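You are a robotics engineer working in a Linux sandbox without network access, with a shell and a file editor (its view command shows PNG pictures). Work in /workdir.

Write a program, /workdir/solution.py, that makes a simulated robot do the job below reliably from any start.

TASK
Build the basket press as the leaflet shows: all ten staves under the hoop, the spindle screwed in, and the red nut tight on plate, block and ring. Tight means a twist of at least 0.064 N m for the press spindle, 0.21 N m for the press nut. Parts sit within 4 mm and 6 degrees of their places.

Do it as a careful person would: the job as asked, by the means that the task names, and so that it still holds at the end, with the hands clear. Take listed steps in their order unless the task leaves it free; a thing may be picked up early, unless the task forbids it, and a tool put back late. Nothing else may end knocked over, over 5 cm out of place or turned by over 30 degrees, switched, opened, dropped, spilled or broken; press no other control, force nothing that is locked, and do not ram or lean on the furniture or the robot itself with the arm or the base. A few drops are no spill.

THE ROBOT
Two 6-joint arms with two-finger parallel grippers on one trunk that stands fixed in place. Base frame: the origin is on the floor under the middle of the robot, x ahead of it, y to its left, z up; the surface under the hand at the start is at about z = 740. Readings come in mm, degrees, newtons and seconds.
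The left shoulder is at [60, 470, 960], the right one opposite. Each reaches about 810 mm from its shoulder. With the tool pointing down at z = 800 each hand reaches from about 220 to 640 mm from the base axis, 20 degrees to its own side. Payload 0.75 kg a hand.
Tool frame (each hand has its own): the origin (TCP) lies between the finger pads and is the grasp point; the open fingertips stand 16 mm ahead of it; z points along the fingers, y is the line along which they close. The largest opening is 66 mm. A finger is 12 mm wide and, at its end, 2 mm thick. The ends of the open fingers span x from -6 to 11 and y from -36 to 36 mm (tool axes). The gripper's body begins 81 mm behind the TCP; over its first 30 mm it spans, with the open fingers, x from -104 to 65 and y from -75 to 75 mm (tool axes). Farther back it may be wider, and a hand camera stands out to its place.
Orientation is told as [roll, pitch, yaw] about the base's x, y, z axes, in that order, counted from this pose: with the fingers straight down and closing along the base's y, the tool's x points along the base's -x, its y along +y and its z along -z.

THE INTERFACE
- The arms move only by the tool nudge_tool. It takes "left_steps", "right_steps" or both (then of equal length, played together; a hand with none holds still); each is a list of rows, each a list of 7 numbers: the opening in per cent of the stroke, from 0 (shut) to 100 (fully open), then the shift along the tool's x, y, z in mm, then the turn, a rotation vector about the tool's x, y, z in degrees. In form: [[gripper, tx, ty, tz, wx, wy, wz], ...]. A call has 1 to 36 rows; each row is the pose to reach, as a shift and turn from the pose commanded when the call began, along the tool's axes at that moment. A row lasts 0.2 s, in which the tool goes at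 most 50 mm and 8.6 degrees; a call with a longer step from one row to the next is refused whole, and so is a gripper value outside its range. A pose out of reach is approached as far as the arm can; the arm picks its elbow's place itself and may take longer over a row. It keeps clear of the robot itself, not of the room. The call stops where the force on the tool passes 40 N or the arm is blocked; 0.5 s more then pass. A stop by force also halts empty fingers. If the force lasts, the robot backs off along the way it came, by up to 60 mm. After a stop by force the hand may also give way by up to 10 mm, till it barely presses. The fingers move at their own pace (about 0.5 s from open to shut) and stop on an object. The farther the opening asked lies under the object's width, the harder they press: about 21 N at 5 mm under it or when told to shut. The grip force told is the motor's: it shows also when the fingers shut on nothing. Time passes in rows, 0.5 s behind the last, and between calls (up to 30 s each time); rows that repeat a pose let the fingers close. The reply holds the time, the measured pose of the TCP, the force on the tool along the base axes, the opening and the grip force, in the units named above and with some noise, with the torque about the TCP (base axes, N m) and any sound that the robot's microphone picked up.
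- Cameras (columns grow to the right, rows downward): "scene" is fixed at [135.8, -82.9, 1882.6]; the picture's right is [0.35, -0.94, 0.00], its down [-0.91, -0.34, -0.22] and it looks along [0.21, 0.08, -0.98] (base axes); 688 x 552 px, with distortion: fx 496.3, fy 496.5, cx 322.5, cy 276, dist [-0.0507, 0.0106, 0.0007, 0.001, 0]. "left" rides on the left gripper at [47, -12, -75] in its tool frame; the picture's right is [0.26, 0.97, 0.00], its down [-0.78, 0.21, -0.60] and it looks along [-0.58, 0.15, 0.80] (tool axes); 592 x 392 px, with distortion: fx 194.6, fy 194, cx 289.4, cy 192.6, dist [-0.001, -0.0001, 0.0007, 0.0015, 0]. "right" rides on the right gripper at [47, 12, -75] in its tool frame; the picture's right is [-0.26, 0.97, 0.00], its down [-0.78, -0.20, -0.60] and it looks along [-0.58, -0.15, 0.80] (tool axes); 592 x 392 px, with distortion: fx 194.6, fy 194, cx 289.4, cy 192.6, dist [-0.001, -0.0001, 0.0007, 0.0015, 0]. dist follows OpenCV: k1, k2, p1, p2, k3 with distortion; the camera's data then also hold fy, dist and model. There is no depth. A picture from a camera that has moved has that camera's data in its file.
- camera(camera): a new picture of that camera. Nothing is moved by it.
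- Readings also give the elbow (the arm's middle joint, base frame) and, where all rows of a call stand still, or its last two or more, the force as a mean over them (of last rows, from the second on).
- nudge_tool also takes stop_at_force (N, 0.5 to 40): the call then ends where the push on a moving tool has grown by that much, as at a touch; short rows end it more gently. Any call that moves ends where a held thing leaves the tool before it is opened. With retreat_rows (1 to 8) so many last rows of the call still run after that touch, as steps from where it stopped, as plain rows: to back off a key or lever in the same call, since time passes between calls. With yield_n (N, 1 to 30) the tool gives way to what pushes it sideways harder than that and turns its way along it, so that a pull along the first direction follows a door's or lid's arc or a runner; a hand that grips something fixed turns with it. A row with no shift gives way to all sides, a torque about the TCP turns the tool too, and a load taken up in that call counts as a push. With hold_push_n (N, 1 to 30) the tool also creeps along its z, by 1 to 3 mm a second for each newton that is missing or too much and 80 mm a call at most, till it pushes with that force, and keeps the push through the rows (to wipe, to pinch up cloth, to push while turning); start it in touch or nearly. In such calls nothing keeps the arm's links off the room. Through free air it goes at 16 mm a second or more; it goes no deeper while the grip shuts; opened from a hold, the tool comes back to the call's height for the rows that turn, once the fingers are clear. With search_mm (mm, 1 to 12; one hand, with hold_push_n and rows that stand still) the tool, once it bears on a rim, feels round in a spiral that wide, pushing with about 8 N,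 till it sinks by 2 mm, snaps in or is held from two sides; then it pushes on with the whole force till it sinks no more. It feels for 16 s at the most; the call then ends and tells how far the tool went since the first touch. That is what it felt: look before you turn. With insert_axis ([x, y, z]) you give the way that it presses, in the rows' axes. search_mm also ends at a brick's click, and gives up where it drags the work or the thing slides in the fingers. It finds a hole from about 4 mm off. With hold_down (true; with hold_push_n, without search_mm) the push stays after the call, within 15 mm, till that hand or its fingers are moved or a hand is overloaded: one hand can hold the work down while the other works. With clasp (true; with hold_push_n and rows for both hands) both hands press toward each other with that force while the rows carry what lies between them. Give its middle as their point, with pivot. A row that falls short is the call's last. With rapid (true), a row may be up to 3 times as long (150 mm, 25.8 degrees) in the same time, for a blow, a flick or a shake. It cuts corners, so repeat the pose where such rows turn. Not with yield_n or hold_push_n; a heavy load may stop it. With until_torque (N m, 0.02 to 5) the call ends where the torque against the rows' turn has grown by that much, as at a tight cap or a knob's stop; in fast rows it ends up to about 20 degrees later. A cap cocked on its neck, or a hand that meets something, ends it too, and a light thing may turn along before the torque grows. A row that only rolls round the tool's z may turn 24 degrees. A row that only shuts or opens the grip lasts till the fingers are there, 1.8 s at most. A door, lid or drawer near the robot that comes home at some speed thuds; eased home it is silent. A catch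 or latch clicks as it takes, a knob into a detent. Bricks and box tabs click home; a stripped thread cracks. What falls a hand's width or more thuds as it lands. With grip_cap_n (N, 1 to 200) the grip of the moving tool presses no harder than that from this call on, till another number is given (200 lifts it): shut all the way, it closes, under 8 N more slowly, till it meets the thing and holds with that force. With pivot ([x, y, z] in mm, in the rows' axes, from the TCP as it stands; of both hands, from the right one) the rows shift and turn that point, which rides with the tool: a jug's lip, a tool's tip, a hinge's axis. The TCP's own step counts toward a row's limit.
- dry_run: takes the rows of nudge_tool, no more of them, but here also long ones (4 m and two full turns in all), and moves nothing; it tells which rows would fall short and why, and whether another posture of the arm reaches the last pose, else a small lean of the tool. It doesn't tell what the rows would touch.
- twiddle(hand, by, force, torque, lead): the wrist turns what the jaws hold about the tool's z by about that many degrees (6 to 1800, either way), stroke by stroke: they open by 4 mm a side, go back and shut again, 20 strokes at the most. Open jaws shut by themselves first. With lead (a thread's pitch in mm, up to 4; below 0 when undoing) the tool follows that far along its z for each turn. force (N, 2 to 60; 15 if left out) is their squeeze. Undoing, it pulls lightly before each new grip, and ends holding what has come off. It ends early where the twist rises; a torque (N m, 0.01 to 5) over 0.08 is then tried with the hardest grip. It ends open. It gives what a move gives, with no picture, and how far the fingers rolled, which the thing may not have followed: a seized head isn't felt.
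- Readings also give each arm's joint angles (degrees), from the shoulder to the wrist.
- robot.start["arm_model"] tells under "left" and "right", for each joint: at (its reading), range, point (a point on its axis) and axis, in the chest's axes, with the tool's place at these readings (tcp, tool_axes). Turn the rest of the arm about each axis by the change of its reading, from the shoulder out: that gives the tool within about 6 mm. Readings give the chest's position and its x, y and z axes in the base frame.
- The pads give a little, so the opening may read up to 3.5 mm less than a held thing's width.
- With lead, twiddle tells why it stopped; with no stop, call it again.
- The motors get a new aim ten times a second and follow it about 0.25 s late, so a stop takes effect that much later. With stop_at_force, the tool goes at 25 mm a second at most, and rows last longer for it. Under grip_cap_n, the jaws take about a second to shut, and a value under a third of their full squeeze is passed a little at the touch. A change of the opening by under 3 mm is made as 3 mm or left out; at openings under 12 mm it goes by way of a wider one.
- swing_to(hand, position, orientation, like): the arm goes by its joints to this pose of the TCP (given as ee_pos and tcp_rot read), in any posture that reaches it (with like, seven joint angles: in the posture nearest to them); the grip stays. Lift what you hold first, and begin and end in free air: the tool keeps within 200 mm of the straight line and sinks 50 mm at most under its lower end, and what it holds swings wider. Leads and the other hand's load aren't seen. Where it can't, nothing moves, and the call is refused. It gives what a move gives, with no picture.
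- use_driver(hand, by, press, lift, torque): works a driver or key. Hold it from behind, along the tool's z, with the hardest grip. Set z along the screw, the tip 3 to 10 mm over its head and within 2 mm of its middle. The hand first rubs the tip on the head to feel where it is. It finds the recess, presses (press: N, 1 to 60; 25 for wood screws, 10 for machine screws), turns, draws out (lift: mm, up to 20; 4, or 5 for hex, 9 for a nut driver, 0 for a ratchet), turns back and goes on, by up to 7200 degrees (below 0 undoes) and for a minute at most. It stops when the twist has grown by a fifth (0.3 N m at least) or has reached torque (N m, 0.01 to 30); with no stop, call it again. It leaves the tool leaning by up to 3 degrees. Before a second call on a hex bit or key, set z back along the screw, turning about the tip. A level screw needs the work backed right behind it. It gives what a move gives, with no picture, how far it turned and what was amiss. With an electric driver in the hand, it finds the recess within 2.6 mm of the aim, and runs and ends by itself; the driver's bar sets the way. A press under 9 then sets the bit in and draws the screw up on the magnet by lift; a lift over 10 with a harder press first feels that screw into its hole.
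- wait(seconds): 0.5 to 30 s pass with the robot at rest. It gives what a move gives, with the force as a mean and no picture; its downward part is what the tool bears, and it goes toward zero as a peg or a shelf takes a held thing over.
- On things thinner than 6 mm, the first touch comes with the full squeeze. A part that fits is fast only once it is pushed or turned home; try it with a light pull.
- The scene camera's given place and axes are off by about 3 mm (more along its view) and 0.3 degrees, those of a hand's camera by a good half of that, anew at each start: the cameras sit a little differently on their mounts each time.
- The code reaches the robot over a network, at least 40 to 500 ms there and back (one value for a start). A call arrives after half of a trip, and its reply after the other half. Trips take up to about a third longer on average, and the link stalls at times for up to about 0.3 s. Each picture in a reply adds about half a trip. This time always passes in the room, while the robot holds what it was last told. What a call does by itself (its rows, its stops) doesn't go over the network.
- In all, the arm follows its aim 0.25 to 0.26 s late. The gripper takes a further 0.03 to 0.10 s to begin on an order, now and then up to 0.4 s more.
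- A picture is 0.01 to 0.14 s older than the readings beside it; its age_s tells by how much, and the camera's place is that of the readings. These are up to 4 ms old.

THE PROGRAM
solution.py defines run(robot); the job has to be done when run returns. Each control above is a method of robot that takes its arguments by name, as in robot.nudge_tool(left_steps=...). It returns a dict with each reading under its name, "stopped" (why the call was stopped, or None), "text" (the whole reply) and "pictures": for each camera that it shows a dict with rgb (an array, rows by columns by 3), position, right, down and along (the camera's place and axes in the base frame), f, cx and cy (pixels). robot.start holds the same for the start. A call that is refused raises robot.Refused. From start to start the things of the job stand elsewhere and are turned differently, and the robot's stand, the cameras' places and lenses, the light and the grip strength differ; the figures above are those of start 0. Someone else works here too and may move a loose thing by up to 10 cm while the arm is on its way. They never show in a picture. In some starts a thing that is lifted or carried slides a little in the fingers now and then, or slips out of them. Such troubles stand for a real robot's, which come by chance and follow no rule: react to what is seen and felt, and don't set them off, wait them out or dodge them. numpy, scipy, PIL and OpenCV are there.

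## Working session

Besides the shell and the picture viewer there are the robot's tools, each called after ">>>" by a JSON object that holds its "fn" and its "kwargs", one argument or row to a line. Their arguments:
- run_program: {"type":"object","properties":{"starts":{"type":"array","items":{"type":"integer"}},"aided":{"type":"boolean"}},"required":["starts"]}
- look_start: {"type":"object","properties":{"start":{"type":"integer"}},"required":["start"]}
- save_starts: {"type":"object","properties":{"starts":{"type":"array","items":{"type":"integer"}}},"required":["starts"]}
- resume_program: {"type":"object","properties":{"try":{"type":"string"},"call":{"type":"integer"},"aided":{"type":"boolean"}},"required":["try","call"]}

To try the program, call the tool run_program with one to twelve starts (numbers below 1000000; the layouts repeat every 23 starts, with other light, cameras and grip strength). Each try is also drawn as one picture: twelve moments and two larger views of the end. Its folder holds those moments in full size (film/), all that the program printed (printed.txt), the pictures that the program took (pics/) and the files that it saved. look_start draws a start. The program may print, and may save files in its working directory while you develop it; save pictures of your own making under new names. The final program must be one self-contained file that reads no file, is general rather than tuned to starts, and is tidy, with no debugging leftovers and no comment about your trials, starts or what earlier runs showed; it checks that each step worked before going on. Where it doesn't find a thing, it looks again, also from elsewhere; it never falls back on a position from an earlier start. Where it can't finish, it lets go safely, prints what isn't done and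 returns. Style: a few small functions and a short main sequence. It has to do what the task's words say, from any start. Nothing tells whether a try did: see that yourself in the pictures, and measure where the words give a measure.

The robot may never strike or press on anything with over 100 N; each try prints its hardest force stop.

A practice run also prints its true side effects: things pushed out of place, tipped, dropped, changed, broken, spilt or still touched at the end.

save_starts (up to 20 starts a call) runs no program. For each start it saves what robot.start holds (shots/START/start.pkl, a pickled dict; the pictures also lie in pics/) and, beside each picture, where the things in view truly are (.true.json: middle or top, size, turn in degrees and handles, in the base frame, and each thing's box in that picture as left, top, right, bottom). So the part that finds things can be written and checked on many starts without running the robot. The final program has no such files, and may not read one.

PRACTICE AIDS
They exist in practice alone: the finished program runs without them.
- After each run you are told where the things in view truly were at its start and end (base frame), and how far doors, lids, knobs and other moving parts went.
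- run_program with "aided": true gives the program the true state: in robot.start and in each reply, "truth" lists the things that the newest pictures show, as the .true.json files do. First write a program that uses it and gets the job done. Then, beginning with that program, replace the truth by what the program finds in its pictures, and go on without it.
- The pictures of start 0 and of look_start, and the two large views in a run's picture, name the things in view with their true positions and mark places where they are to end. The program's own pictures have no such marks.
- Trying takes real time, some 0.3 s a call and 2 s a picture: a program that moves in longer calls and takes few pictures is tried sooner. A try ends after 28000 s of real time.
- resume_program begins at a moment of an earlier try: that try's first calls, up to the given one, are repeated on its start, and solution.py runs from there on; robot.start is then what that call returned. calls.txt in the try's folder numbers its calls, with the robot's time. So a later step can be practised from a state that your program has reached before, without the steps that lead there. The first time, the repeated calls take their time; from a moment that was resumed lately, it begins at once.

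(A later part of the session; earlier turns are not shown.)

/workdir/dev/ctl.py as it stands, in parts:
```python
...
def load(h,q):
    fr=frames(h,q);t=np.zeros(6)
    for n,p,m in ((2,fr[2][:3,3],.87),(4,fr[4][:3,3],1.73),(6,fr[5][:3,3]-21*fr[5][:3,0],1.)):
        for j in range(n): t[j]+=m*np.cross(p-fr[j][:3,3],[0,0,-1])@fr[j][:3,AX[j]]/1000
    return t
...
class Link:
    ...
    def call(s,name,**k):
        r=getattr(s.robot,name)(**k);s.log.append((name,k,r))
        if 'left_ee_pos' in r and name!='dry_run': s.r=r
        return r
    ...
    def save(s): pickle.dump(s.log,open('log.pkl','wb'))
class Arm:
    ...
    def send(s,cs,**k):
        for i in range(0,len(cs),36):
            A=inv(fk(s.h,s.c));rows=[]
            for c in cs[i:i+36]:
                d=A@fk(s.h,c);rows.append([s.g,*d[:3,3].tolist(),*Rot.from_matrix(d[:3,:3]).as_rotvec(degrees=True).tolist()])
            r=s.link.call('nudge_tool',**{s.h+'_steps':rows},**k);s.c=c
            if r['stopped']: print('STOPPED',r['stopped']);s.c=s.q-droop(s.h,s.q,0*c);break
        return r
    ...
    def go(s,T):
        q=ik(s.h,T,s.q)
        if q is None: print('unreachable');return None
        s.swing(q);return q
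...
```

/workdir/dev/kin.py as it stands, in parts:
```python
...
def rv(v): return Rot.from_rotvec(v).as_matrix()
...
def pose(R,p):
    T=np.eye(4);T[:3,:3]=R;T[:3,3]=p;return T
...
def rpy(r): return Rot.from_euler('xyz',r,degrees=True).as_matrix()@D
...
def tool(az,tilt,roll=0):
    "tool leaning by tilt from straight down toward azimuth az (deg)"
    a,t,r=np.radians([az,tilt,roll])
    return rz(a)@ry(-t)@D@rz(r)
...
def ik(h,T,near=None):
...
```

View /workdir/view/a.png

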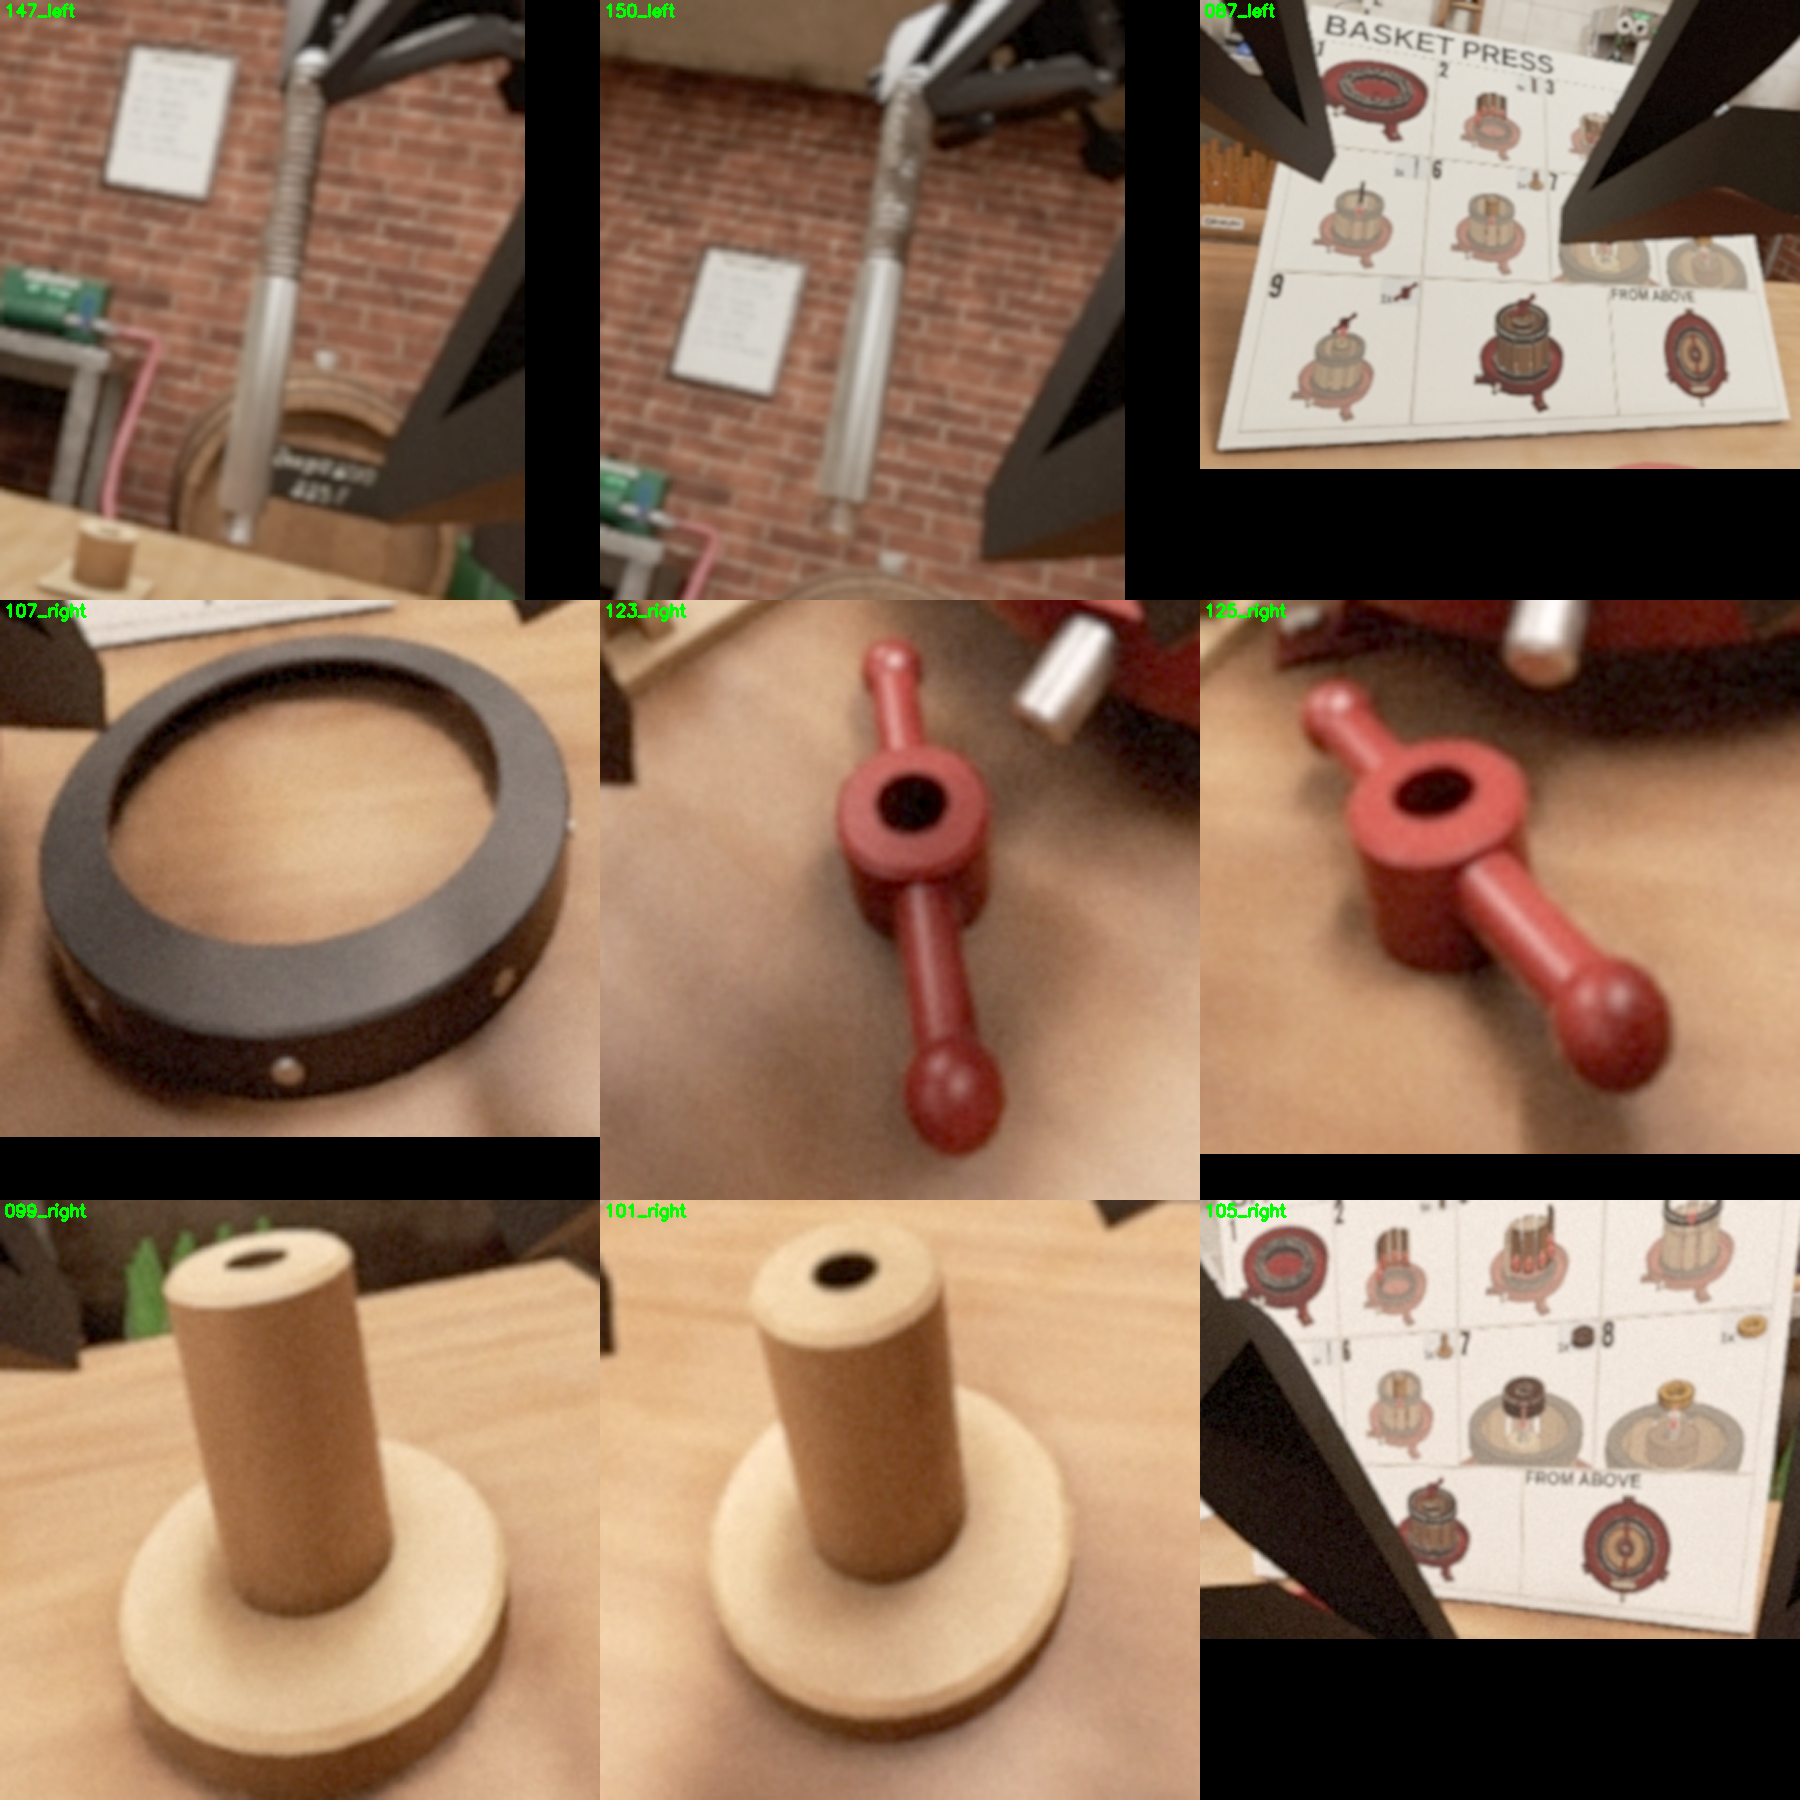

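```bash
cd /workdir && cat > dev/t7.py <<'E'
import pickle
from ctl import *
np.set_printoptions(suppress=True,linewidth=200,precision=3)
log=pickle.load(open('runs/008_start0/log.pkl','rb'))
class K: pass
k=K();A=Arm(k,'left');C=None;c=None;q0=None
for i,(n,kw,r) in enumerate(log[:64]):
    if n=='swing_to' and kw['hand']=='left': C=pose(rpy(kw['orientation']),kw['position'])
    elif n=='nudge_tool' and 'left_steps' in kw:
        row=kw['left_steps'][-1];C=C@pose(rv(np.radians(row[4:])),row[1:4])
    else: continue
    k.r=r;q=A.q;c=ik('left',C,q)
    if q0 is None: q0=q
    print(i,r['time'],'c',np.degrees(c-q0).round(2),'q',np.degrees(q-q0).round(2),'q-c',np.degrees(q-c).round(2))
print(log[5][2]['text'])
E
python3 dev/t7.py
```

```text
2 4.2 c [ 0.02 -0.38 -0.91 -0.11 -0.49  0.63] q [0. 0. 0. 0. 0. 0.] q-c [-0.02  0.38  0.91  0.11  0.49 -0.63]
3 5.1 c [ 0.32 -0.38  0.09 -0.55  0.17  0.63] q [ 0.28  0.05  0.41 -0.69 -0.08  0.71] q-c [-0.04  0.43  0.32 -0.13 -0.24  0.08]
4 6.1 c [ 0.02 -2.25 -0.91 -0.11  0.33  0.27] q [ 0.21  0.04 -0.03 -0.09  0.39  0.3 ] q-c [0.19 2.29 0.88 0.02 0.06 0.03]
5 7.0 c [-0.01 -2.27 -0.14 -0.32 -0.49  0.43] q [ 0.07  0.02 -0.07  0.12  0.13  0.09] q-c [ 0.08  2.29  0.07  0.44  0.62 -0.34]
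6 8.0 c [ 0.24 -2.27 -0.05 -0.55 -0.49  0.66] q [ 0.01 -0.03  0.08  0.21 -0.28  0.02] q-c [-0.23  2.23  0.13  0.76  0.21 -0.64]
7 8.9 c [ 0.37 -0.38 -0.85 -0.78  0.13  0.89] q [ 0.24  0.25 -0.29 -0.88  0.19  0.83] q-c [-0.12  0.63  0.56 -0.1   0.06 -0.06]
8 9.9 c [ 0.08 -2.28 -0.08 -0.3  -0.49  0.39] q [ 0.26 -0.05  0.01 -0.7   0.03  0.71] q-c [ 0.18  2.22  0.09 -0.4   0.52  0.31]
9 10.8 c [ 0.   -0.56 -0.9  -0.07  0.34  0.18] q [ 0.18 -0.13  0.11 -0.33  0.12  0.28] q-c [ 0.18  0.43  1.01 -0.26 -0.22  0.1 ]
10 11.8 c [ 0.   -0.43 -1.13 -0.07  0.56  0.65] q [ 0.12 -0.01 -0.3   0.    0.7   0.5 ] q-c [ 0.12  0.43  0.83  0.07  0.14 -0.14]
11 12.7 c [ 0.31 -0.41 -0.32 -0.55 -0.14  0.65] q [ 0.09  0.04 -0.18 -0.42  0.03  0.79] q-c [-0.21  0.45  0.14  0.13  0.18  0.14]
12 13.7 c [ 0.37 -0.41 -1.07 -0.07  0.33  0.31] q [ 0.21  0.03 -0.12 -0.29 -0.    0.43] q-c [-0.16  0.43  0.96 -0.22 -0.33  0.12]
13 14.6 c [-0.01 -0.41 -1.16 -0.07  0.56  0.31] q [ 0.19  0.25 -0.6  -0.12  0.82  0.51] q-c [ 0.2   0.66  0.56 -0.05  0.26  0.2 ]
14 15.6 c [-0.03 -2.21 -0.36 -0.47  0.08  0.31] q [ 0.12  0.18 -0.29 -0.5   0.41  0.39] q-c [ 0.14  2.4   0.07 -0.03  0.32  0.07]
15 16.5 c [-0.06 -2.21 -1.33  0.01  0.59  0.31] q [ 0.05  0.07 -0.28  0.3   0.42 -0.09] q-c [ 0.11  2.29  1.05  0.29 -0.17 -0.4 ]
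16 17.5 c [ 0.26 -0.27 -1.56 -0.23  0.77  0.46] q [ 0.04  0.07 -0.63  0.09  0.98  0.1 ] q-c [-0.21  0.34  0.93  0.32  0.21 -0.36]
17 18.4 c [ 0.3  -0.19 -1.56 -0.46  0.32  0.62] q [ 0.22  0.22 -0.76 -0.47  0.89  0.53] q-c [-0.07  0.41  0.8  -0.01  0.57 -0.09]
18 19.4 c [-0.03 -2.2  -0.71 -0.22  0.13  0.18] q [ 0.22  0.   -0.39 -0.11  0.4   0.31] q-c [0.24 2.2  0.32 0.11 0.27 0.13]
19 20.4 c [-0.13 -0.23 -1.56 -0.26  0.54  0.18] q [ 0.07  0.06 -0.4  -0.29  0.38  0.42] q-c [ 0.2   0.28  1.16 -0.03 -0.15  0.24]
20 21.3 c [ 0.19 -0.13 -1.74 -0.26  0.75  0.17] q [ 0.06  0.22 -0.7  -0.2   0.8   0.12] q-c [-0.13  0.36  1.04  0.06  0.05 -0.05]
21 22.3 c [ 0.56  0.06 -1.83 -0.68  0.23  1.09] q [ 0.5   0.39 -0.88 -0.5   0.61  0.79] q-c [-0.06  0.33  0.95  0.17  0.38 -0.29]
22 23.2 c [ 0.24  0.08 -1.05 -0.83  0.23  1.21] q [ 0.5   0.45 -0.21 -0.89 -0.11  1.35] q-c [ 0.26  0.37  0.84 -0.06 -0.34  0.13]
23 24.2 c [ 0.19 -1.82 -1.75 -0.78  0.53  0.96] q [ 0.33  0.36 -0.53 -0.68  0.28  0.93] q-c [ 0.13  2.19  1.21  0.1  -0.25 -0.04]
24 25.1 c [ 0.51  0.05 -1.94 -0.78  0.75  0.96] q [ 0.31  0.51 -1.04 -0.77  0.76  1.01] q-c [-0.2   0.45  0.9   0.01  0.01  0.05]
25 26.1 c [ 0.62 -1.78 -1.28 -0.78  0.19  0.96] q [ 0.29  0.5  -0.91 -0.3   0.41  0.48] q-c [-0.32  2.29  0.37  0.48  0.22 -0.48]
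26 27.2 c [ 0.74 -1.85 -1.18 -0.67  0.59  0.98] q [ 0.5   0.25 -0.44 -0.3   0.29  0.48] q-c [-0.24  2.1   0.73  0.37 -0.3  -0.5 ]
27 28.2 c [-0.   -1.97 -0.98 -0.67  0.63  0.98] q [ 0.07  0.06 -0.4  -0.51  0.68  0.61] q-c [ 0.07  2.03  0.58  0.17  0.06 -0.37]
28 29.2 c [ 0.4  -0.27 -0.94 -0.4   0.13  0.45] q [ 0.31  0.34 -0.44 -0.39  0.59  0.4 ] q-c [-0.09  0.61  0.5   0.02  0.46 -0.04]
29 30.1 c [ 0.06 -1.89 -0.87 -0.4  -0.04  0.45] q [ 0.29  0.32 -0.43 -0.5   0.4   0.7 ] q-c [ 0.23  2.21  0.44 -0.1   0.45  0.26]
30 31.1 c [-0.05 -2.01 -0.8  -0.34 -0.04  0.45] q [ 0.15  0.21 -0.41 -0.53 -0.01  0.7 ] q-c [ 0.2   2.22  0.39 -0.19  0.04  0.24]
31 32.0 c [-0.05 -2.05 -0.75 -0.16  0.4   0.23] q [ 0.15  0.19 -0.42 -0.59  0.17  0.69] q-c [ 0.2   2.25  0.34 -0.43 -0.23  0.46]
32 33.0 c [-0.05 -2.08 -0.7   0.07  0.57  0.01] q [ 0.15  0.01 -0.08 -0.56  0.2   0.63] q-c [ 0.2   2.09  0.62 -0.63 -0.37  0.62]
33 34.0 c [-0.42 -2.51  0.57  0.8  -0.98 -0.88] q [-0.26 -0.05  0.33  0.12 -0.31 -0.17] q-c [ 0.16  2.46 -0.24 -0.67  0.67  0.7 ]
34 34.9 c [-0.1  -2.74  0.8   0.87 -1.17 -0.98] q [-0.28 -0.38  0.73  0.72 -0.61 -0.77] q-c [-0.18  2.36 -0.07 -0.15  0.56  0.2 ]
35 35.9 c [-0.05 -2.76  1.03  0.01 -0.21 -0.04] q [-0.27 -0.44  0.83  0.3  -0.01 -0.42] q-c [-0.22  2.33 -0.19  0.28  0.19 -0.39]
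36 36.8 c [-0.01 -0.98  1.26  0.01 -1.11  0.06] q [-0.18 -0.48  1.36  0.03 -0.56 -0.09] q-c [-0.17  0.5   0.1   0.02  0.56 -0.15]
37 37.9 c [-0.39 -0.92  0.19  0.64 -1.11 -0.75] q [-0.28 -0.32  0.63  0.42 -0.59 -0.29] q-c [ 0.11  0.61  0.45 -0.22  0.52  0.46]
38 38.9 c [-0.05 -2.74  1.08 -0.05 -1.11 -0.75] q [-0.25 -0.35  1.13  0.01 -0.77 -0.69] q-c [-0.21  2.38  0.05  0.06  0.34  0.06]
39 39.8 c [-0.55 -2.83  1.3   0.76 -0.6  -0.75] q [-0.35 -0.67  1.48  0.39 -0.6  -0.59] q-c [ 0.2   2.16  0.18 -0.37 -0.01  0.15]
40 40.8 c [-0.61 -1.05  0.63  0.85 -1.26 -0.75] q [-0.47 -0.67  1.48  0.9  -0.6  -0.9 ] q-c [ 0.14  0.37  0.85  0.05  0.66 -0.15]
41 41.8 c [-0.22 -0.87  0.53  0.4  -1.34 -0.49] q [-0.47 -0.45  1.29  0.71 -0.71 -0.6 ] q-c [-0.25  0.42  0.76  0.32  0.63 -0.11]
42 42.8 c [-0.18 -0.87  1.2   0.23 -1.34 -0.49] q [-0.44 -0.3   1.2   0.68 -1.   -0.9 ] q-c [-0.25  0.58  0.01  0.46  0.34 -0.41]
43 43.7 c [-0.18 -2.66  1.32  0.08 -0.67 -0.56] q [-0.33 -0.33  1.24 -0.   -0.19 -0.39] q-c [-0.15  2.34 -0.08 -0.08  0.49  0.17]
44 44.7 c [-0.57 -2.77  1.41  0.62 -1.33 -1.14] q [-0.34 -0.71  1.7   0.1  -0.89 -0.4 ] q-c [ 0.23  2.06  0.29 -0.52  0.44  0.75]
45 45.6 c [-0.64 -0.77  0.78  0.86 -1.49 -1.38] q [-0.51 -0.55  1.74  0.51 -1.41 -0.89] q-c [ 0.13  0.22  0.96 -0.35  0.08  0.5 ]
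46 46.6 c [-0.17 -0.49  1.58  0.86 -1.53 -0.81] q [-0.35 -0.01  1.68  0.6  -1.33 -0.49] q-c [-0.17  0.48  0.11 -0.26  0.19  0.31]
47 47.5 c [-0.57 -2.23  1.82  0.33 -1.88 -1.25] q [-0.47  0.03  1.71  0.98 -1.31 -1.61] q-c [ 0.1   2.26 -0.11  0.65  0.57 -0.36]
48 48.5 c [-0.23 -2.23  2.2   0.11 -2.42 -0.99] q [-0.45 -0.06  1.93  0.38 -1.67 -1.21] q-c [-0.21  2.17 -0.27  0.27  0.75 -0.22]
49 49.6 c [-0.21 -0.32  2.56  0.89 -2.94 -0.77] q [-0.35  0.26  2.38  0.81 -2.51 -1.1 ] q-c [-0.13  0.58 -0.18 -0.08  0.42 -0.33]
50 50.6 c [-0.53 -1.95  2.7   0.25 -3.03 -0.56] q [-0.41  0.26  2.63  0.42 -2.48 -0.48] q-c [ 0.12  2.21 -0.07  0.17  0.55  0.08]
51 51.6 c [-0.54 -0.19  2.78  0.69 -3.39 -1.06] q [-0.44  0.29  3.05  0.51 -3.03 -0.58] q-c [ 0.1   0.49  0.27 -0.19  0.36  0.48]
52 52.5 c [-0.27 -0.02  1.95  0.75 -3.55 -1.21] q [-0.44  0.62  2.29  0.69 -2.84 -1.08] q-c [-0.16  0.63  0.33 -0.06  0.71  0.13]
53 54.6 c [  1.92 -21.74   9.07  -0.52  56.01 -38.15] q [  1.88 -20.03   9.12  -0.5   55.74 -37.79] q-c [-0.04  1.71  0.05  0.02 -0.26  0.36]
55 58.5 c [ -5.72  -8.51  -2.32  -0.24  54.43 -45.52] q [ -5.83  -8.07  -1.58  -0.39  54.61 -45.29] q-c [-0.11  0.44  0.73 -0.15  0.18  0.23]
56 60.0 c [ -5.72  -8.51  -2.32  -0.24  54.43 -45.52] q [ -5.83  -7.95  -1.9   -0.31  54.71 -45.4 ] q-c [-0.11  0.56  0.41 -0.07  0.28  0.13]
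59 62.9 c [  -5.46   -9.94   -1.75   -0.52   54.95 -135.52] q [  -5.62   -8.1    -1.49   -0.4    54.85 -135.29] q-c [-0.16  1.84  0.26  0.12 -0.1   0.23]
60 64.5 c [  -5.46   -9.94   -1.75   -0.52   54.95 -135.52] q [  -5.57   -8.13   -1.49   -0.47   54.85 -135.31] q-c [-0.11  1.81  0.27  0.04 -0.11  0.21]
63 66.2 c [  -5.72   -8.49   -2.3    -0.24   54.53 -135.33] q [  -5.56   -8.18   -1.41   -0.47   54.66 -135.31] q-c [ 0.16  0.31  0.89 -0.23  0.14  0.02]
time: 7.0
left_ee_pos: [560.1, 49.4, 960.8]
left_tcp_rot: [0.3, -45.1, -40.1]
left_contact_force: [3.1, -2.4, -0.7]
left_wrist_torque: [0.08, 0.12, 0.05]
left_gripper_width: 66.0
left_finger_force: 0.0
left_joint angles: [40.2, 34.8, 0.0, 68.7, -0.5, 31.3, 0.4]
left_elbow: [228.0, 328.1, 1172.0]
right_ee_pos: [330.1, -250.9, 1000.3]
right_tcp_rot: [0.0, -0.2, 0.3]
right_contact_force: [2.0, 1.8, -0.8]
right_wrist_torque: [-0.02, 0.04, -0.02]
right_gripper_width: 66.0
right_finger_force: 0.1
right_joint angles: [39.1, -1.2, 0.0, 102.9, -0.1, 78.1, 38.8]
right_elbow: [101.0, -435.9, 1261.0]
left joints allow a turn about the tool's z of: [170.0, -170.0]
chest position: [0.1, 0.1, 960.1]
chest axes: [[1.0, 0.0, 0.0], [0.0, 1.0, 0.0], [0.0, 0.0, 1.0]]
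```

```bash
cd /workdir && cat > solution.py <<'E'
import sys;sys.path.insert(0,'/workdir/dev')
from ctl import *
def run(robot):
    b=Link(robot);L=Arm(b,'left');R=Arm(b,'right')
    R.go(pose(tool(0,0),[330,-250,1000]))
    T=pose(tool(-40,45),[560,50,960]);q=L.go(T)
    for i in range(10): L.send([L.c])
    for i in range(5): b.call('wait',seconds=.5)
    for i in range(6): L.send([L.c]*8)
    for j in (0,1,2,3,4):
        for s in (1,-1):
            for i in range(6):
                d=np.zeros(6);d[j]=s*np.radians([.15,.5,.3,.3,.3][j]);L.send([L.c+d*(k+1)/4 for k in range(4)])
    for i in range(5): b.call('nudge_tool',right_steps=[[100,0,0,0,0,0,0]])
    b.save()
E
sed -i "s#runs/008_start0#runs/'+sys.argv[1]+'#; s#import pickle#import pickle,sys#; s#log\[:64\]#log#; s#    else: continue#    elif C is None: continue#; s#^print(log.*##" dev/t7.py
```

```text
(no output)
```

>>> {"fn": "run_program", "kwargs": {
  "starts": [0]
}}

```text
start 0: the program ran to its end; ended at 132 s after 88 calls; force stops 0; side effects: none; picture: runs/009_start0/film.png
truly, at the start (base frame, mm): oak stave middle [404.0, 340.0, 800.0], turned -91.0 degrees; oak stave middle [404.0, 298.0, 800.0], turned -91.0 degrees; oak stave middle [403.0, 256.0, 800.0], turned -91.0 degrees; oak stave middle [403.0, 214.0, 800.0], turned -91.0 degrees; oak stave middle [402.0, 172.0, 800.0], turned -91.0 degrees; oak stave middle [484.0, 340.0, 800.0], turned -91.0 degrees; oak stave middle [484.0, 298.0, 800.0], turned -91.0 degrees; oak stave middle [483.0, 256.0, 800.0], turned -91.0 degrees; oak stave middle [483.0, 214.0, 800.0], turned -91.0 degrees; oak stave middle [482.0, 172.0, 800.0], turned -91.0 degrees; basket hoop middle [598.0, -126.0, 749.0],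 turned -75.0 degrees; press plate middle [739.0, -366.0, 784.0], turned -80.0 degrees; pressure block middle [306.0, -347.0, 751.0], turned -99.0 degrees; thrust ring middle [333.0, -151.0, 745.0], turned -152.0 degrees; press spindle middle [482.0, -315.0, 819.0], turned -93.0 degrees; press nut middle [407.0, 50.0, 753.0], turned 139.0 degrees
truly, at the end (base frame, mm): oak stave middle [404.0, 340.0, 800.0], turned -91.0 degrees; oak stave middle [404.0, 298.0, 800.0], turned -91.0 degrees; oak stave middle [403.0, 256.0, 800.0], turned -91.0 degrees; oak stave middle [403.0, 214.0, 800.0], turned -91.0 degrees; oak stave middle [402.0, 172.0, 800.0], turned -91.0 degrees; oak stave middle [484.0, 340.0, 800.0], turned -91.0 degrees; oak stave middle [484.0, 298.0, 800.0], turned -91.0 degrees; oak stave middle [483.0, 256.0, 800.0], turned -91.0 degrees; oak stave middle [483.0, 214.0, 800.0], turned -91.0 degrees; oak stave middle [482.0, 172.0, 800.0], turned -91.0 degrees; basket hoop middle [598.0, -126.0, 749.0], turned -75.0 degrees; press plate middle [739.0, -366.0, 784.0], turned -80.0 degrees; pressure block middle [306.0, -347.0, 751.0], turned -99.0 degrees; thrust ring middle [333.0, -151.0, 745.0], turned -152.0 degrees; press spindle middle [482.0, -315.0, 819.0], turned -93.0 degrees; press nut middle [407.0, 50.0, 753.0], turned 139.0 degrees
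```

```bash
cd /workdir && python3 dev/t7.py 009_start0 | cut -c1-150
```

```text
2 4.2 c [ 0.02 -0.38 -0.91 -0.11 -0.49  0.63] q [0. 0. 0. 0. 0. 0.] q-c [-0.02  0.38  0.91  0.11  0.49 -0.63]
3 5.1 c [ 0.02 -0.38 -0.91 -0.11 -0.49  0.63] q [ 0.01  0.05 -0.09  0.03 -0.01  0.02] q-c [-0.02  0.43  0.82  0.14  0.48 -0.61]
4 6.1 c [ 0.02 -0.38 -0.91 -0.11 -0.49  0.63] q [ 0.    0.05 -0.12  0.03 -0.01  0.02] q-c [-0.02  0.43  0.8   0.14  0.48 -0.61]
5 7.0 c [ 0.02 -0.38 -0.91 -0.11 -0.49  0.63] q [ 0.    0.06 -0.14  0.03 -0.02  0.02] q-c [-0.02  0.44  0.78  0.14  0.47 -0.61]
6 8.0 c [ 0.02 -0.38 -0.91 -0.11 -0.49  0.63] q [ 0.01  0.07 -0.14  0.03 -0.08  0.03] q-c [-0.01  0.45  0.77  0.14  0.41 -0.6 ]
7 8.9 c [ 0.02 -0.38 -0.91 -0.11 -0.49  0.63] q [ 0.01  0.08 -0.16  0.03 -0.09  0.03] q-c [-0.01  0.46  0.75  0.14  0.4  -0.6 ]
8 9.9 c [ 0.02 -0.38 -0.91 -0.11 -0.49  0.63] q [ 0.01  0.09 -0.18  0.03 -0.09  0.03] q-c [-0.01  0.47  0.73  0.14  0.4  -0.6 ]
9 10.8 c [ 0.02 -0.38 -0.91 -0.11 -0.49  0.63] q [ 0.02  0.12 -0.22  0.   -0.1   0.09] q-c [-0.01  0.5   0.69  0.11  0.4  -0.54]
10 11.8 c [ 0.02 -0.38 -0.91 -0.11 -0.49  0.63] q [ 0.01  0.14 -0.27  0.   -0.07  0.09] q-c [-0.01  0.52  0.64  0.11  0.42 -0.54]
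11 12.7 c [ 0.02 -0.38 -0.91 -0.11 -0.49  0.63] q [ 0.02  0.15 -0.28  0.   -0.07  0.09] q-c [-0.01  0.53  0.63  0.11  0.42 -0.54]
12 13.6 c [ 0.02 -0.38 -0.91 -0.11 -0.49  0.63] q [ 0.02  0.17 -0.29  0.   -0.12  0.09] q-c [-0.01  0.55  0.62  0.11  0.37 -0.54]
13 14.9 c [ 0.02 -0.38 -0.91 -0.11 -0.49  0.63] q [-0.    0.18 -0.32  0.06 -0.13  0.09] q-c [-0.03  0.56  0.59  0.17  0.37 -0.54]
14 16.1 c [ 0.02 -0.38 -0.91 -0.11 -0.49  0.63] q [ 0.    0.19 -0.33  0.06 -0.13  0.09] q-c [-0.02  0.57  0.58  0.18  0.36 -0.54]
15 17.4 c [ 0.02 -0.38 -0.91 -0.11 -0.49  0.63] q [-0.    0.21 -0.38  0.06 -0.11  0.09] q-c [-0.03  0.59  0.53  0.17  0.39 -0.54]
16 18.6 c [ 0.02 -0.38 -0.91 -0.11 -0.49  0.63] q [ 0.    0.24 -0.41  0.06 -0.11  0.09] q-c [-0.02  0.62  0.51  0.17  0.38 -0.54]
17 19.9 c [ 0.02 -0.38 -0.91 -0.11 -0.49  0.63] q [-0.01  0.25 -0.42  0.06 -0.11  0.09] q-c [-0.03  0.63  0.5   0.17  0.38 -0.54]
18 22.2 c [ 0.02 -0.38 -0.91 -0.11 -0.49  0.63] q [-0.01  0.27 -0.4   0.09 -0.18  0.08] q-c [-0.03  0.65  0.51  0.2   0.31 -0.55]
19 24.5 c [ 0.02 -0.38 -0.91 -0.11 -0.49  0.63] q [-0.01  0.28 -0.4   0.09 -0.19  0.08] q-c [-0.03  0.66  0.52  0.2   0.3  -0.55]
20 26.9 c [ 0.02 -0.38 -0.91 -0.11 -0.49  0.63] q [-0.01  0.3  -0.42  0.09 -0.2   0.08] q-c [-0.03  0.68  0.5   0.2   0.29 -0.55]
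21 29.2 c [ 0.02 -0.38 -0.91 -0.11 -0.49  0.63] q [ 0.    0.33 -0.43  0.09 -0.2   0.08] q-c [-0.02  0.71  0.48  0.2   0.29 -0.55]
22 31.5 c [ 0.02 -0.38 -0.91 -0.11 -0.49  0.63] q [ 0.    0.36 -0.47  0.09 -0.18  0.08] q-c [-0.02  0.74  0.45  0.2   0.32 -0.55]
23 33.9 c [ 0.02 -0.38 -0.91 -0.11 -0.49  0.63] q [ 0.    0.37 -0.48  0.09 -0.19  0.12] q-c [-0.02  0.75  0.44  0.2   0.31 -0.51]
24 35.4 c [ 0.17 -0.38 -0.91 -0.11 -0.49  0.63] q [ 0.08  0.38 -0.47 -0.09 -0.19  0.53] q-c [-0.09  0.76  0.44  0.02  0.3  -0.1 ]
25 37.0 c [ 0.32 -0.38 -0.91 -0.11 -0.49  0.63] q [ 0.29  0.38 -0.45 -0.39 -0.23  1.01] q-c [-0.04  0.76  0.46 -0.28  0.26  0.38]
26 38.6 c [ 0.47 -0.38 -0.91 -0.11 -0.49  0.63] q [ 0.53  0.39 -0.43 -0.69 -0.23  1.39] q-c [ 0.06  0.77  0.48 -0.57  0.26  0.76]
27 40.1 c [ 0.62 -0.38 -0.91 -0.11 -0.49  0.63] q [ 0.6   0.42 -0.49 -0.8  -0.21  1.6 ] q-c [-0.02  0.8   0.42 -0.69  0.28  0.97]
28 41.6 c [ 0.77 -0.38 -0.91 -0.11 -0.49  0.63] q [ 0.61  0.41 -0.28  0.21 -0.5   0.31] q-c [-0.16  0.79  0.64  0.32 -0.01 -0.32]
29 43.2 c [ 0.92 -0.38 -0.91 -0.11 -0.49  0.63] q [ 0.67  0.45 -0.39  0.2  -0.41  0.3 ] q-c [-0.26  0.83  0.53  0.31  0.08 -0.33]
30 44.7 c [ 0.77 -0.38 -0.91 -0.11 -0.49  0.63] q [ 0.73  0.45 -0.39  0.24 -0.41  0.22] q-c [-0.05  0.83  0.52  0.35  0.08 -0.41]
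31 46.3 c [ 0.62 -0.38 -0.91 -0.11 -0.49  0.63] q [ 0.73  0.45 -0.4   0.48 -0.41 -0.02] q-c [ 0.1   0.83  0.52  0.59  0.08 -0.65]
32 47.9 c [ 0.47 -0.38 -0.91 -0.11 -0.49  0.63] q [ 0.71  0.48 -0.42 -0.41 -0.43  0.82] q-c [ 0.23  0.86  0.5  -0.3   0.06  0.19]
33 49.4 c [ 0.32 -0.38 -0.91 -0.11 -0.49  0.63] q [ 0.58  0.46 -0.39 -0.39 -0.42  0.69] q-c [ 0.26  0.84  0.53 -0.28  0.08  0.05]
34 51.0 c [ 0.17 -0.38 -0.91 -0.11 -0.49  0.63] q [ 0.34  0.47 -0.41 -0.11 -0.42  0.81] q-c [ 0.16  0.85  0.5  -0.    0.07  0.18]
35 52.5 c [ 0.02 -0.38 -0.91 -0.11 -0.49  0.63] q [ 0.16  0.49 -0.45  0.12 -0.2   0.53] q-c [ 0.14  0.87  0.47  0.24  0.3  -0.1 ]
36 54.1 c [ 0.02  0.12 -0.91 -0.11 -0.49  0.63] q [ 0.09  0.55 -0.51  0.32 -0.41  0.24] q-c [ 0.07  0.43  0.41  0.44  0.08 -0.39]
37 55.6 c [ 0.02  0.62 -0.91 -0.11 -0.49  0.63] q [ 0.07  0.93 -0.4   0.29 -0.51  0.21] q-c [ 0.04  0.31  0.51  0.41 -0.02 -0.42]
38 57.1 c [ 0.02  1.12 -0.91 -0.11 -0.49  0.63] q [ 0.07  1.59 -0.39 -0.42 -0.53  0.78] q-c [ 0.05  0.47  0.52 -0.31 -0.04  0.15]
39 58.7 c [ 0.02  1.62 -0.91 -0.11 -0.49  0.63] q [ 0.09  2.11 -0.41 -0.21 -0.4   0.68] q-c [ 0.06  0.49  0.5  -0.1   0.09  0.05]
40 60.2 c [ 0.02  2.12 -0.91 -0.11 -0.49  0.63] q [ 0.08  2.42 -0.43  0.19 -0.34  0.43] q-c [ 0.06  0.3   0.48  0.3   0.16 -0.2 ]
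41 61.8 c [ 0.02  2.62 -0.91 -0.11 -0.49  0.63] q [ 0.09  2.93 -0.38  0.   -0.27  0.5 ] q-c [ 0.06  0.31  0.54  0.11  0.23 -0.14]
42 63.3 c [ 0.02  2.12 -0.91 -0.11 -0.49  0.63] q [ 0.08  2.95 -0.41  0.3  -0.21  0.3 ] q-c [ 0.05  0.83  0.51  0.41  0.28 -0.33]
43 64.8 c [ 0.02  1.62 -0.91 -0.11 -0.49  0.63] q [ 0.07  2.97 -0.57  0.31 -0.22  0.29] q-c [ 0.05  1.35  0.35  0.42  0.27 -0.34]
44 66.4 c [ 0.02  1.12 -0.91 -0.11 -0.49  0.63] q [ 0.06  2.94 -0.64  0.31 -0.02  0.29] q-c [ 0.04  1.82  0.27  0.42  0.47 -0.34]
45 67.9 c [ 0.02  0.62 -0.91 -0.11 -0.49  0.63] q [ 0.05  2.86 -0.62 -0.37 -0.02  0.92] q-c [ 0.03  2.24  0.29 -0.26  0.47  0.28]
46 69.5 c [ 0.02  0.12 -0.91 -0.11 -0.49  0.63] q [ 0.05  2.44 -0.64 -0.47 -0.11  0.83] q-c [ 0.03  2.32  0.28 -0.35  0.38  0.2 ]
47 71.1 c [ 0.02 -0.38 -0.91 -0.11 -0.49  0.63] q [ 0.05  1.98 -0.68 -0.2  -0.19  0.87] q-c [ 0.03  2.36  0.24 -0.09  0.3   0.24]
48 72.8 c [ 0.02 -0.38 -0.61 -0.11 -0.49  0.63] q [ 0.05  1.91 -0.59 -0.2  -0.31  0.87] q-c [ 0.03  2.29  0.03 -0.09  0.19  0.24]
49 74.3 c [ 0.02 -0.38 -0.31 -0.11 -0.49  0.63] q [ 0.04  1.88 -0.14 -0.4  -0.43  1.01] q-c [ 0.02  2.26  0.18 -0.29  0.06  0.38]
50 75.8 c [ 0.02 -0.38 -0.01 -0.11 -0.49  0.63] q [ 0.05  1.78  0.19 -0.4  -0.23  1.01] q-c [ 0.02  2.16  0.21 -0.29  0.27  0.38]
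51 77.4 c [ 0.02 -0.38  0.29 -0.11 -0.49  0.63] q [ 0.07  1.79  0.39 -0.49 -0.33  1.02] q-c [ 0.04  2.17  0.1  -0.38  0.16  0.39]
52 78.9 c [ 0.02 -0.38  0.59 -0.11 -0.49  0.63] q [ 0.07  1.76  0.43 -0.58 -0.38  1.11] q-c [ 0.04  2.14 -0.16 -0.47  0.11  0.48]
53 80.5 c [ 0.02 -0.38  0.89 -0.11 -0.49  0.63] q [ 0.05  1.69  0.63 -0.58 -0.19  1.14] q-c [ 0.03  2.07 -0.26 -0.47  0.3   0.51]
54 82.0 c [ 0.02 -0.38  0.59 -0.11 -0.49  0.63] q [ 0.05  1.67  0.61 -0.51  0.12  1.2 ] q-c [ 0.03  2.05  0.02 -0.4   0.61  0.57]
55 83.5 c [ 0.02 -0.38  0.29 -0.11 -0.49  0.63] q [ 0.05  1.61  0.73 -0.49 -0.3   1.14] q-c [ 0.03  1.99  0.45 -0.38  0.19  0.51]
56 85.1 c [ 0.02 -0.38 -0.01 -0.11 -0.49  0.63] q [ 0.05  1.56  0.41 -0.46  0.02  1.13] q-c [ 0.03  1.94  0.43 -0.35  0.51  0.5 ]
57 86.7 c [ 0.02 -0.38 -0.31 -0.11 -0.49  0.63] q [ 0.04  1.54  0.07 -0.4  -0.11  1.1 ] q-c [ 0.02  1.92  0.38 -0.29  0.38  0.47]
58 88.2 c [ 0.02 -0.38 -0.61 -0.11 -0.49  0.63] q [ 0.04  1.46 -0.01 -0.38 -0.12  1.12] q-c [ 0.02  1.84  0.6  -0.26  0.37  0.49]
59 89.7 c [ 0.02 -0.38 -0.91 -0.11 -0.49  0.63] q [ 0.05  1.44 -0.42 -0.41 -0.01  1.18] q-c [ 0.03  1.82  0.49 -0.29  0.49  0.55]
60 91.4 c [ 0.02 -0.38 -0.91  0.19 -0.49  0.63] q [ 0.05  1.44 -0.5  -0.41 -0.01  1.18] q-c [ 0.03  1.82  0.41 -0.6   0.49  0.55]
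61 93.0 c [ 0.02 -0.38 -0.91  0.49 -0.49  0.63] q [ 0.06  1.39 -0.59 -0.08  0.1   1.14] q-c [ 0.04  1.77  0.32 -0.56  0.59  0.51]
62 94.5 c [ 0.02 -0.38 -0.91  0.79 -0.49  0.63] q [ 0.05  1.36 -0.6   0.37  0.08  1.09] q-c [ 0.03  1.74  0.31 -0.42  0.57  0.46]
63 96.1 c [ 0.02 -0.38 -0.91  1.09 -0.49  0.63] q [ 0.05  1.36 -0.63  0.72 -0.03  1.11] q-c [ 0.03  1.74  0.29 -0.37  0.46  0.48]
64 97.6 c [ 0.02 -0.38 -0.91  1.39 -0.49  0.63] q [ 0.07  1.35 -0.62  1.11 -0.09  1.01] q-c [ 0.05  1.73  0.29 -0.28  0.4   0.38]
65 99.2 c [ 0.02 -0.38 -0.91  1.69 -0.49  0.63] q [ 0.06  1.32 -0.67  1.49 -0.23  0.98] q-c [ 0.04  1.7   0.25 -0.19  0.26  0.35]
66 100.7 c [ 0.02 -0.38 -0.91  1.39 -0.49  0.63] q [ 0.06  1.29 -0.63  1.73 -0.32  0.64] q-c [0.03 1.67 0.29 0.34 0.17 0.01]
67 102.3 c [ 0.02 -0.38 -0.91  1.09 -0.49  0.63] q [ 0.05  1.25 -0.59  1.19 -0.18  0.67] q-c [0.03 1.63 0.33 0.11 0.31 0.04]
68 104.0 c [ 0.02 -0.38 -0.91  0.79 -0.49  0.63] q [ 0.04  1.23 -0.59  1.22 -0.18  0.61] q-c [ 0.01  1.61  0.32  0.43  0.32 -0.03]
69 105.5 c [ 0.02 -0.38 -0.91  0.49 -0.49  0.63] q [ 0.04  1.19 -0.58  0.69 -0.1   0.71] q-c [0.02 1.57 0.34 0.2  0.39 0.08]
70 107.1 c [ 0.02 -0.38 -0.91  0.19 -0.49  0.63] q [ 0.04  1.17 -0.62  0.19 -0.03  0.71] q-c [ 0.02  1.55  0.3  -0.    0.47  0.08]
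71 108.6 c [ 0.02 -0.38 -0.91 -0.11 -0.49  0.63] q [ 0.05  1.16 -0.63  0.19 -0.02  0.71] q-c [0.03 1.54 0.28 0.3  0.47 0.08]
72 110.2 c [ 0.02 -0.38 -0.91 -0.11 -0.19  0.63] q [ 0.05  1.14 -0.62  0.19 -0.11  0.71] q-c [0.02 1.52 0.29 0.3  0.08 0.08]
73 111.7 c [ 0.02 -0.38 -0.91 -0.11  0.11  0.63] q [ 0.04  1.16 -0.51 -0.08  0.38  0.72] q-c [0.01 1.54 0.41 0.03 0.27 0.09]
74 113.3 c [ 0.02 -0.38 -0.91 -0.11  0.41  0.63] q [ 0.03  1.13 -0.51 -0.08  0.38  0.72] q-c [ 0.01  1.51  0.4   0.03 -0.03  0.09]
75 114.8 c [ 0.02 -0.38 -0.91 -0.11  0.71  0.63] q [ 0.01  1.09 -0.48 -0.32  1.    0.79] q-c [-0.01  1.47  0.43 -0.21  0.3   0.16]
76 116.4 c [ 0.02 -0.38 -0.91 -0.11  1.01  0.63] q [ 0.01  1.09 -0.54 -0.2   1.17  0.78] q-c [-0.01  1.47  0.38 -0.09  0.16  0.15]
77 118.0 c [ 0.02 -0.38 -0.91 -0.11  1.31  0.63] q [ 0.01  1.07 -0.53 -0.2   1.18  0.78] q-c [-0.01  1.45  0.38 -0.09 -0.13  0.15]
78 119.5 c [ 0.02 -0.38 -0.91 -0.11  1.01  0.63] q [ 0.02  1.06 -0.6  -0.2   1.32  0.78] q-c [-0.01  1.44  0.31 -0.09  0.31  0.15]
79 121.1 c [ 0.02 -0.38 -0.91 -0.11  0.71  0.63] q [ 0.03  1.02 -0.62 -0.29  1.3   0.79] q-c [ 0.01  1.4   0.3  -0.18  0.6   0.16]
80 122.6 c [ 0.02 -0.38 -0.91 -0.11  0.41  0.63] q [ 0.04  1.01 -0.68 -0.08  1.09  0.89] q-c [0.02 1.39 0.23 0.03 0.69 0.26]
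81 124.1 c [ 0.02 -0.38 -0.91 -0.11  0.11  0.63] q [ 0.04  0.99 -0.6  -0.5   0.2   1.1 ] q-c [ 0.02  1.37  0.32 -0.39  0.1   0.46]
82 125.7 c [ 0.02 -0.38 -0.91 -0.11 -0.19  0.63] q [ 0.05  0.98 -0.59 -0.5   0.21  1.1 ] q-c [ 0.02  1.36  0.32 -0.39  0.4   0.47]
83 127.2 c [ 0.02 -0.38 -0.91 -0.11 -0.49  0.63] q [ 0.04  0.99 -0.66 -0.59  0.21  1.1 ] q-c [ 0.02  1.37  0.26 -0.48  0.7   0.47]
84 128.1 c [ 0.02 -0.38 -0.91 -0.11 -0.49  0.63] q [ 0.04  0.98 -0.67 -0.59  0.21  1.1 ] q-c [ 0.01  1.36  0.24 -0.48  0.7   0.47]
85 129.1 c [ 0.02 -0.38 -0.91 -0.11 -0.49  0.63] q [ 0.04  0.98 -0.68 -0.59  0.18  1.1 ] q-c [ 0.02  1.36  0.24 -0.48  0.67  0.47]
86 130.0 c [ 0.02 -0.38 -0.91 -0.11 -0.49  0.63] q [ 0.05  0.96 -0.71 -0.59  0.18  1.1 ] q-c [ 0.03  1.34  0.21 -0.48  0.67  0.47]
87 131.0 c [ 0.02 -0.38 -0.91 -0.11 -0.49  0.63] q [ 0.05  0.95 -0.72 -0.61  0.19  1.11] q-c [ 0.02  1.33  0.19 -0.5   0.68  0.48]
88 132.0 c [ 0.02 -0.38 -0.91 -0.11 -0.49  0.63] q [ 0.05  0.95 -0.73 -0.61  0.18  1.11] q-c [ 0.03  1.33  0.18 -0.5   0.68  0.48]
```

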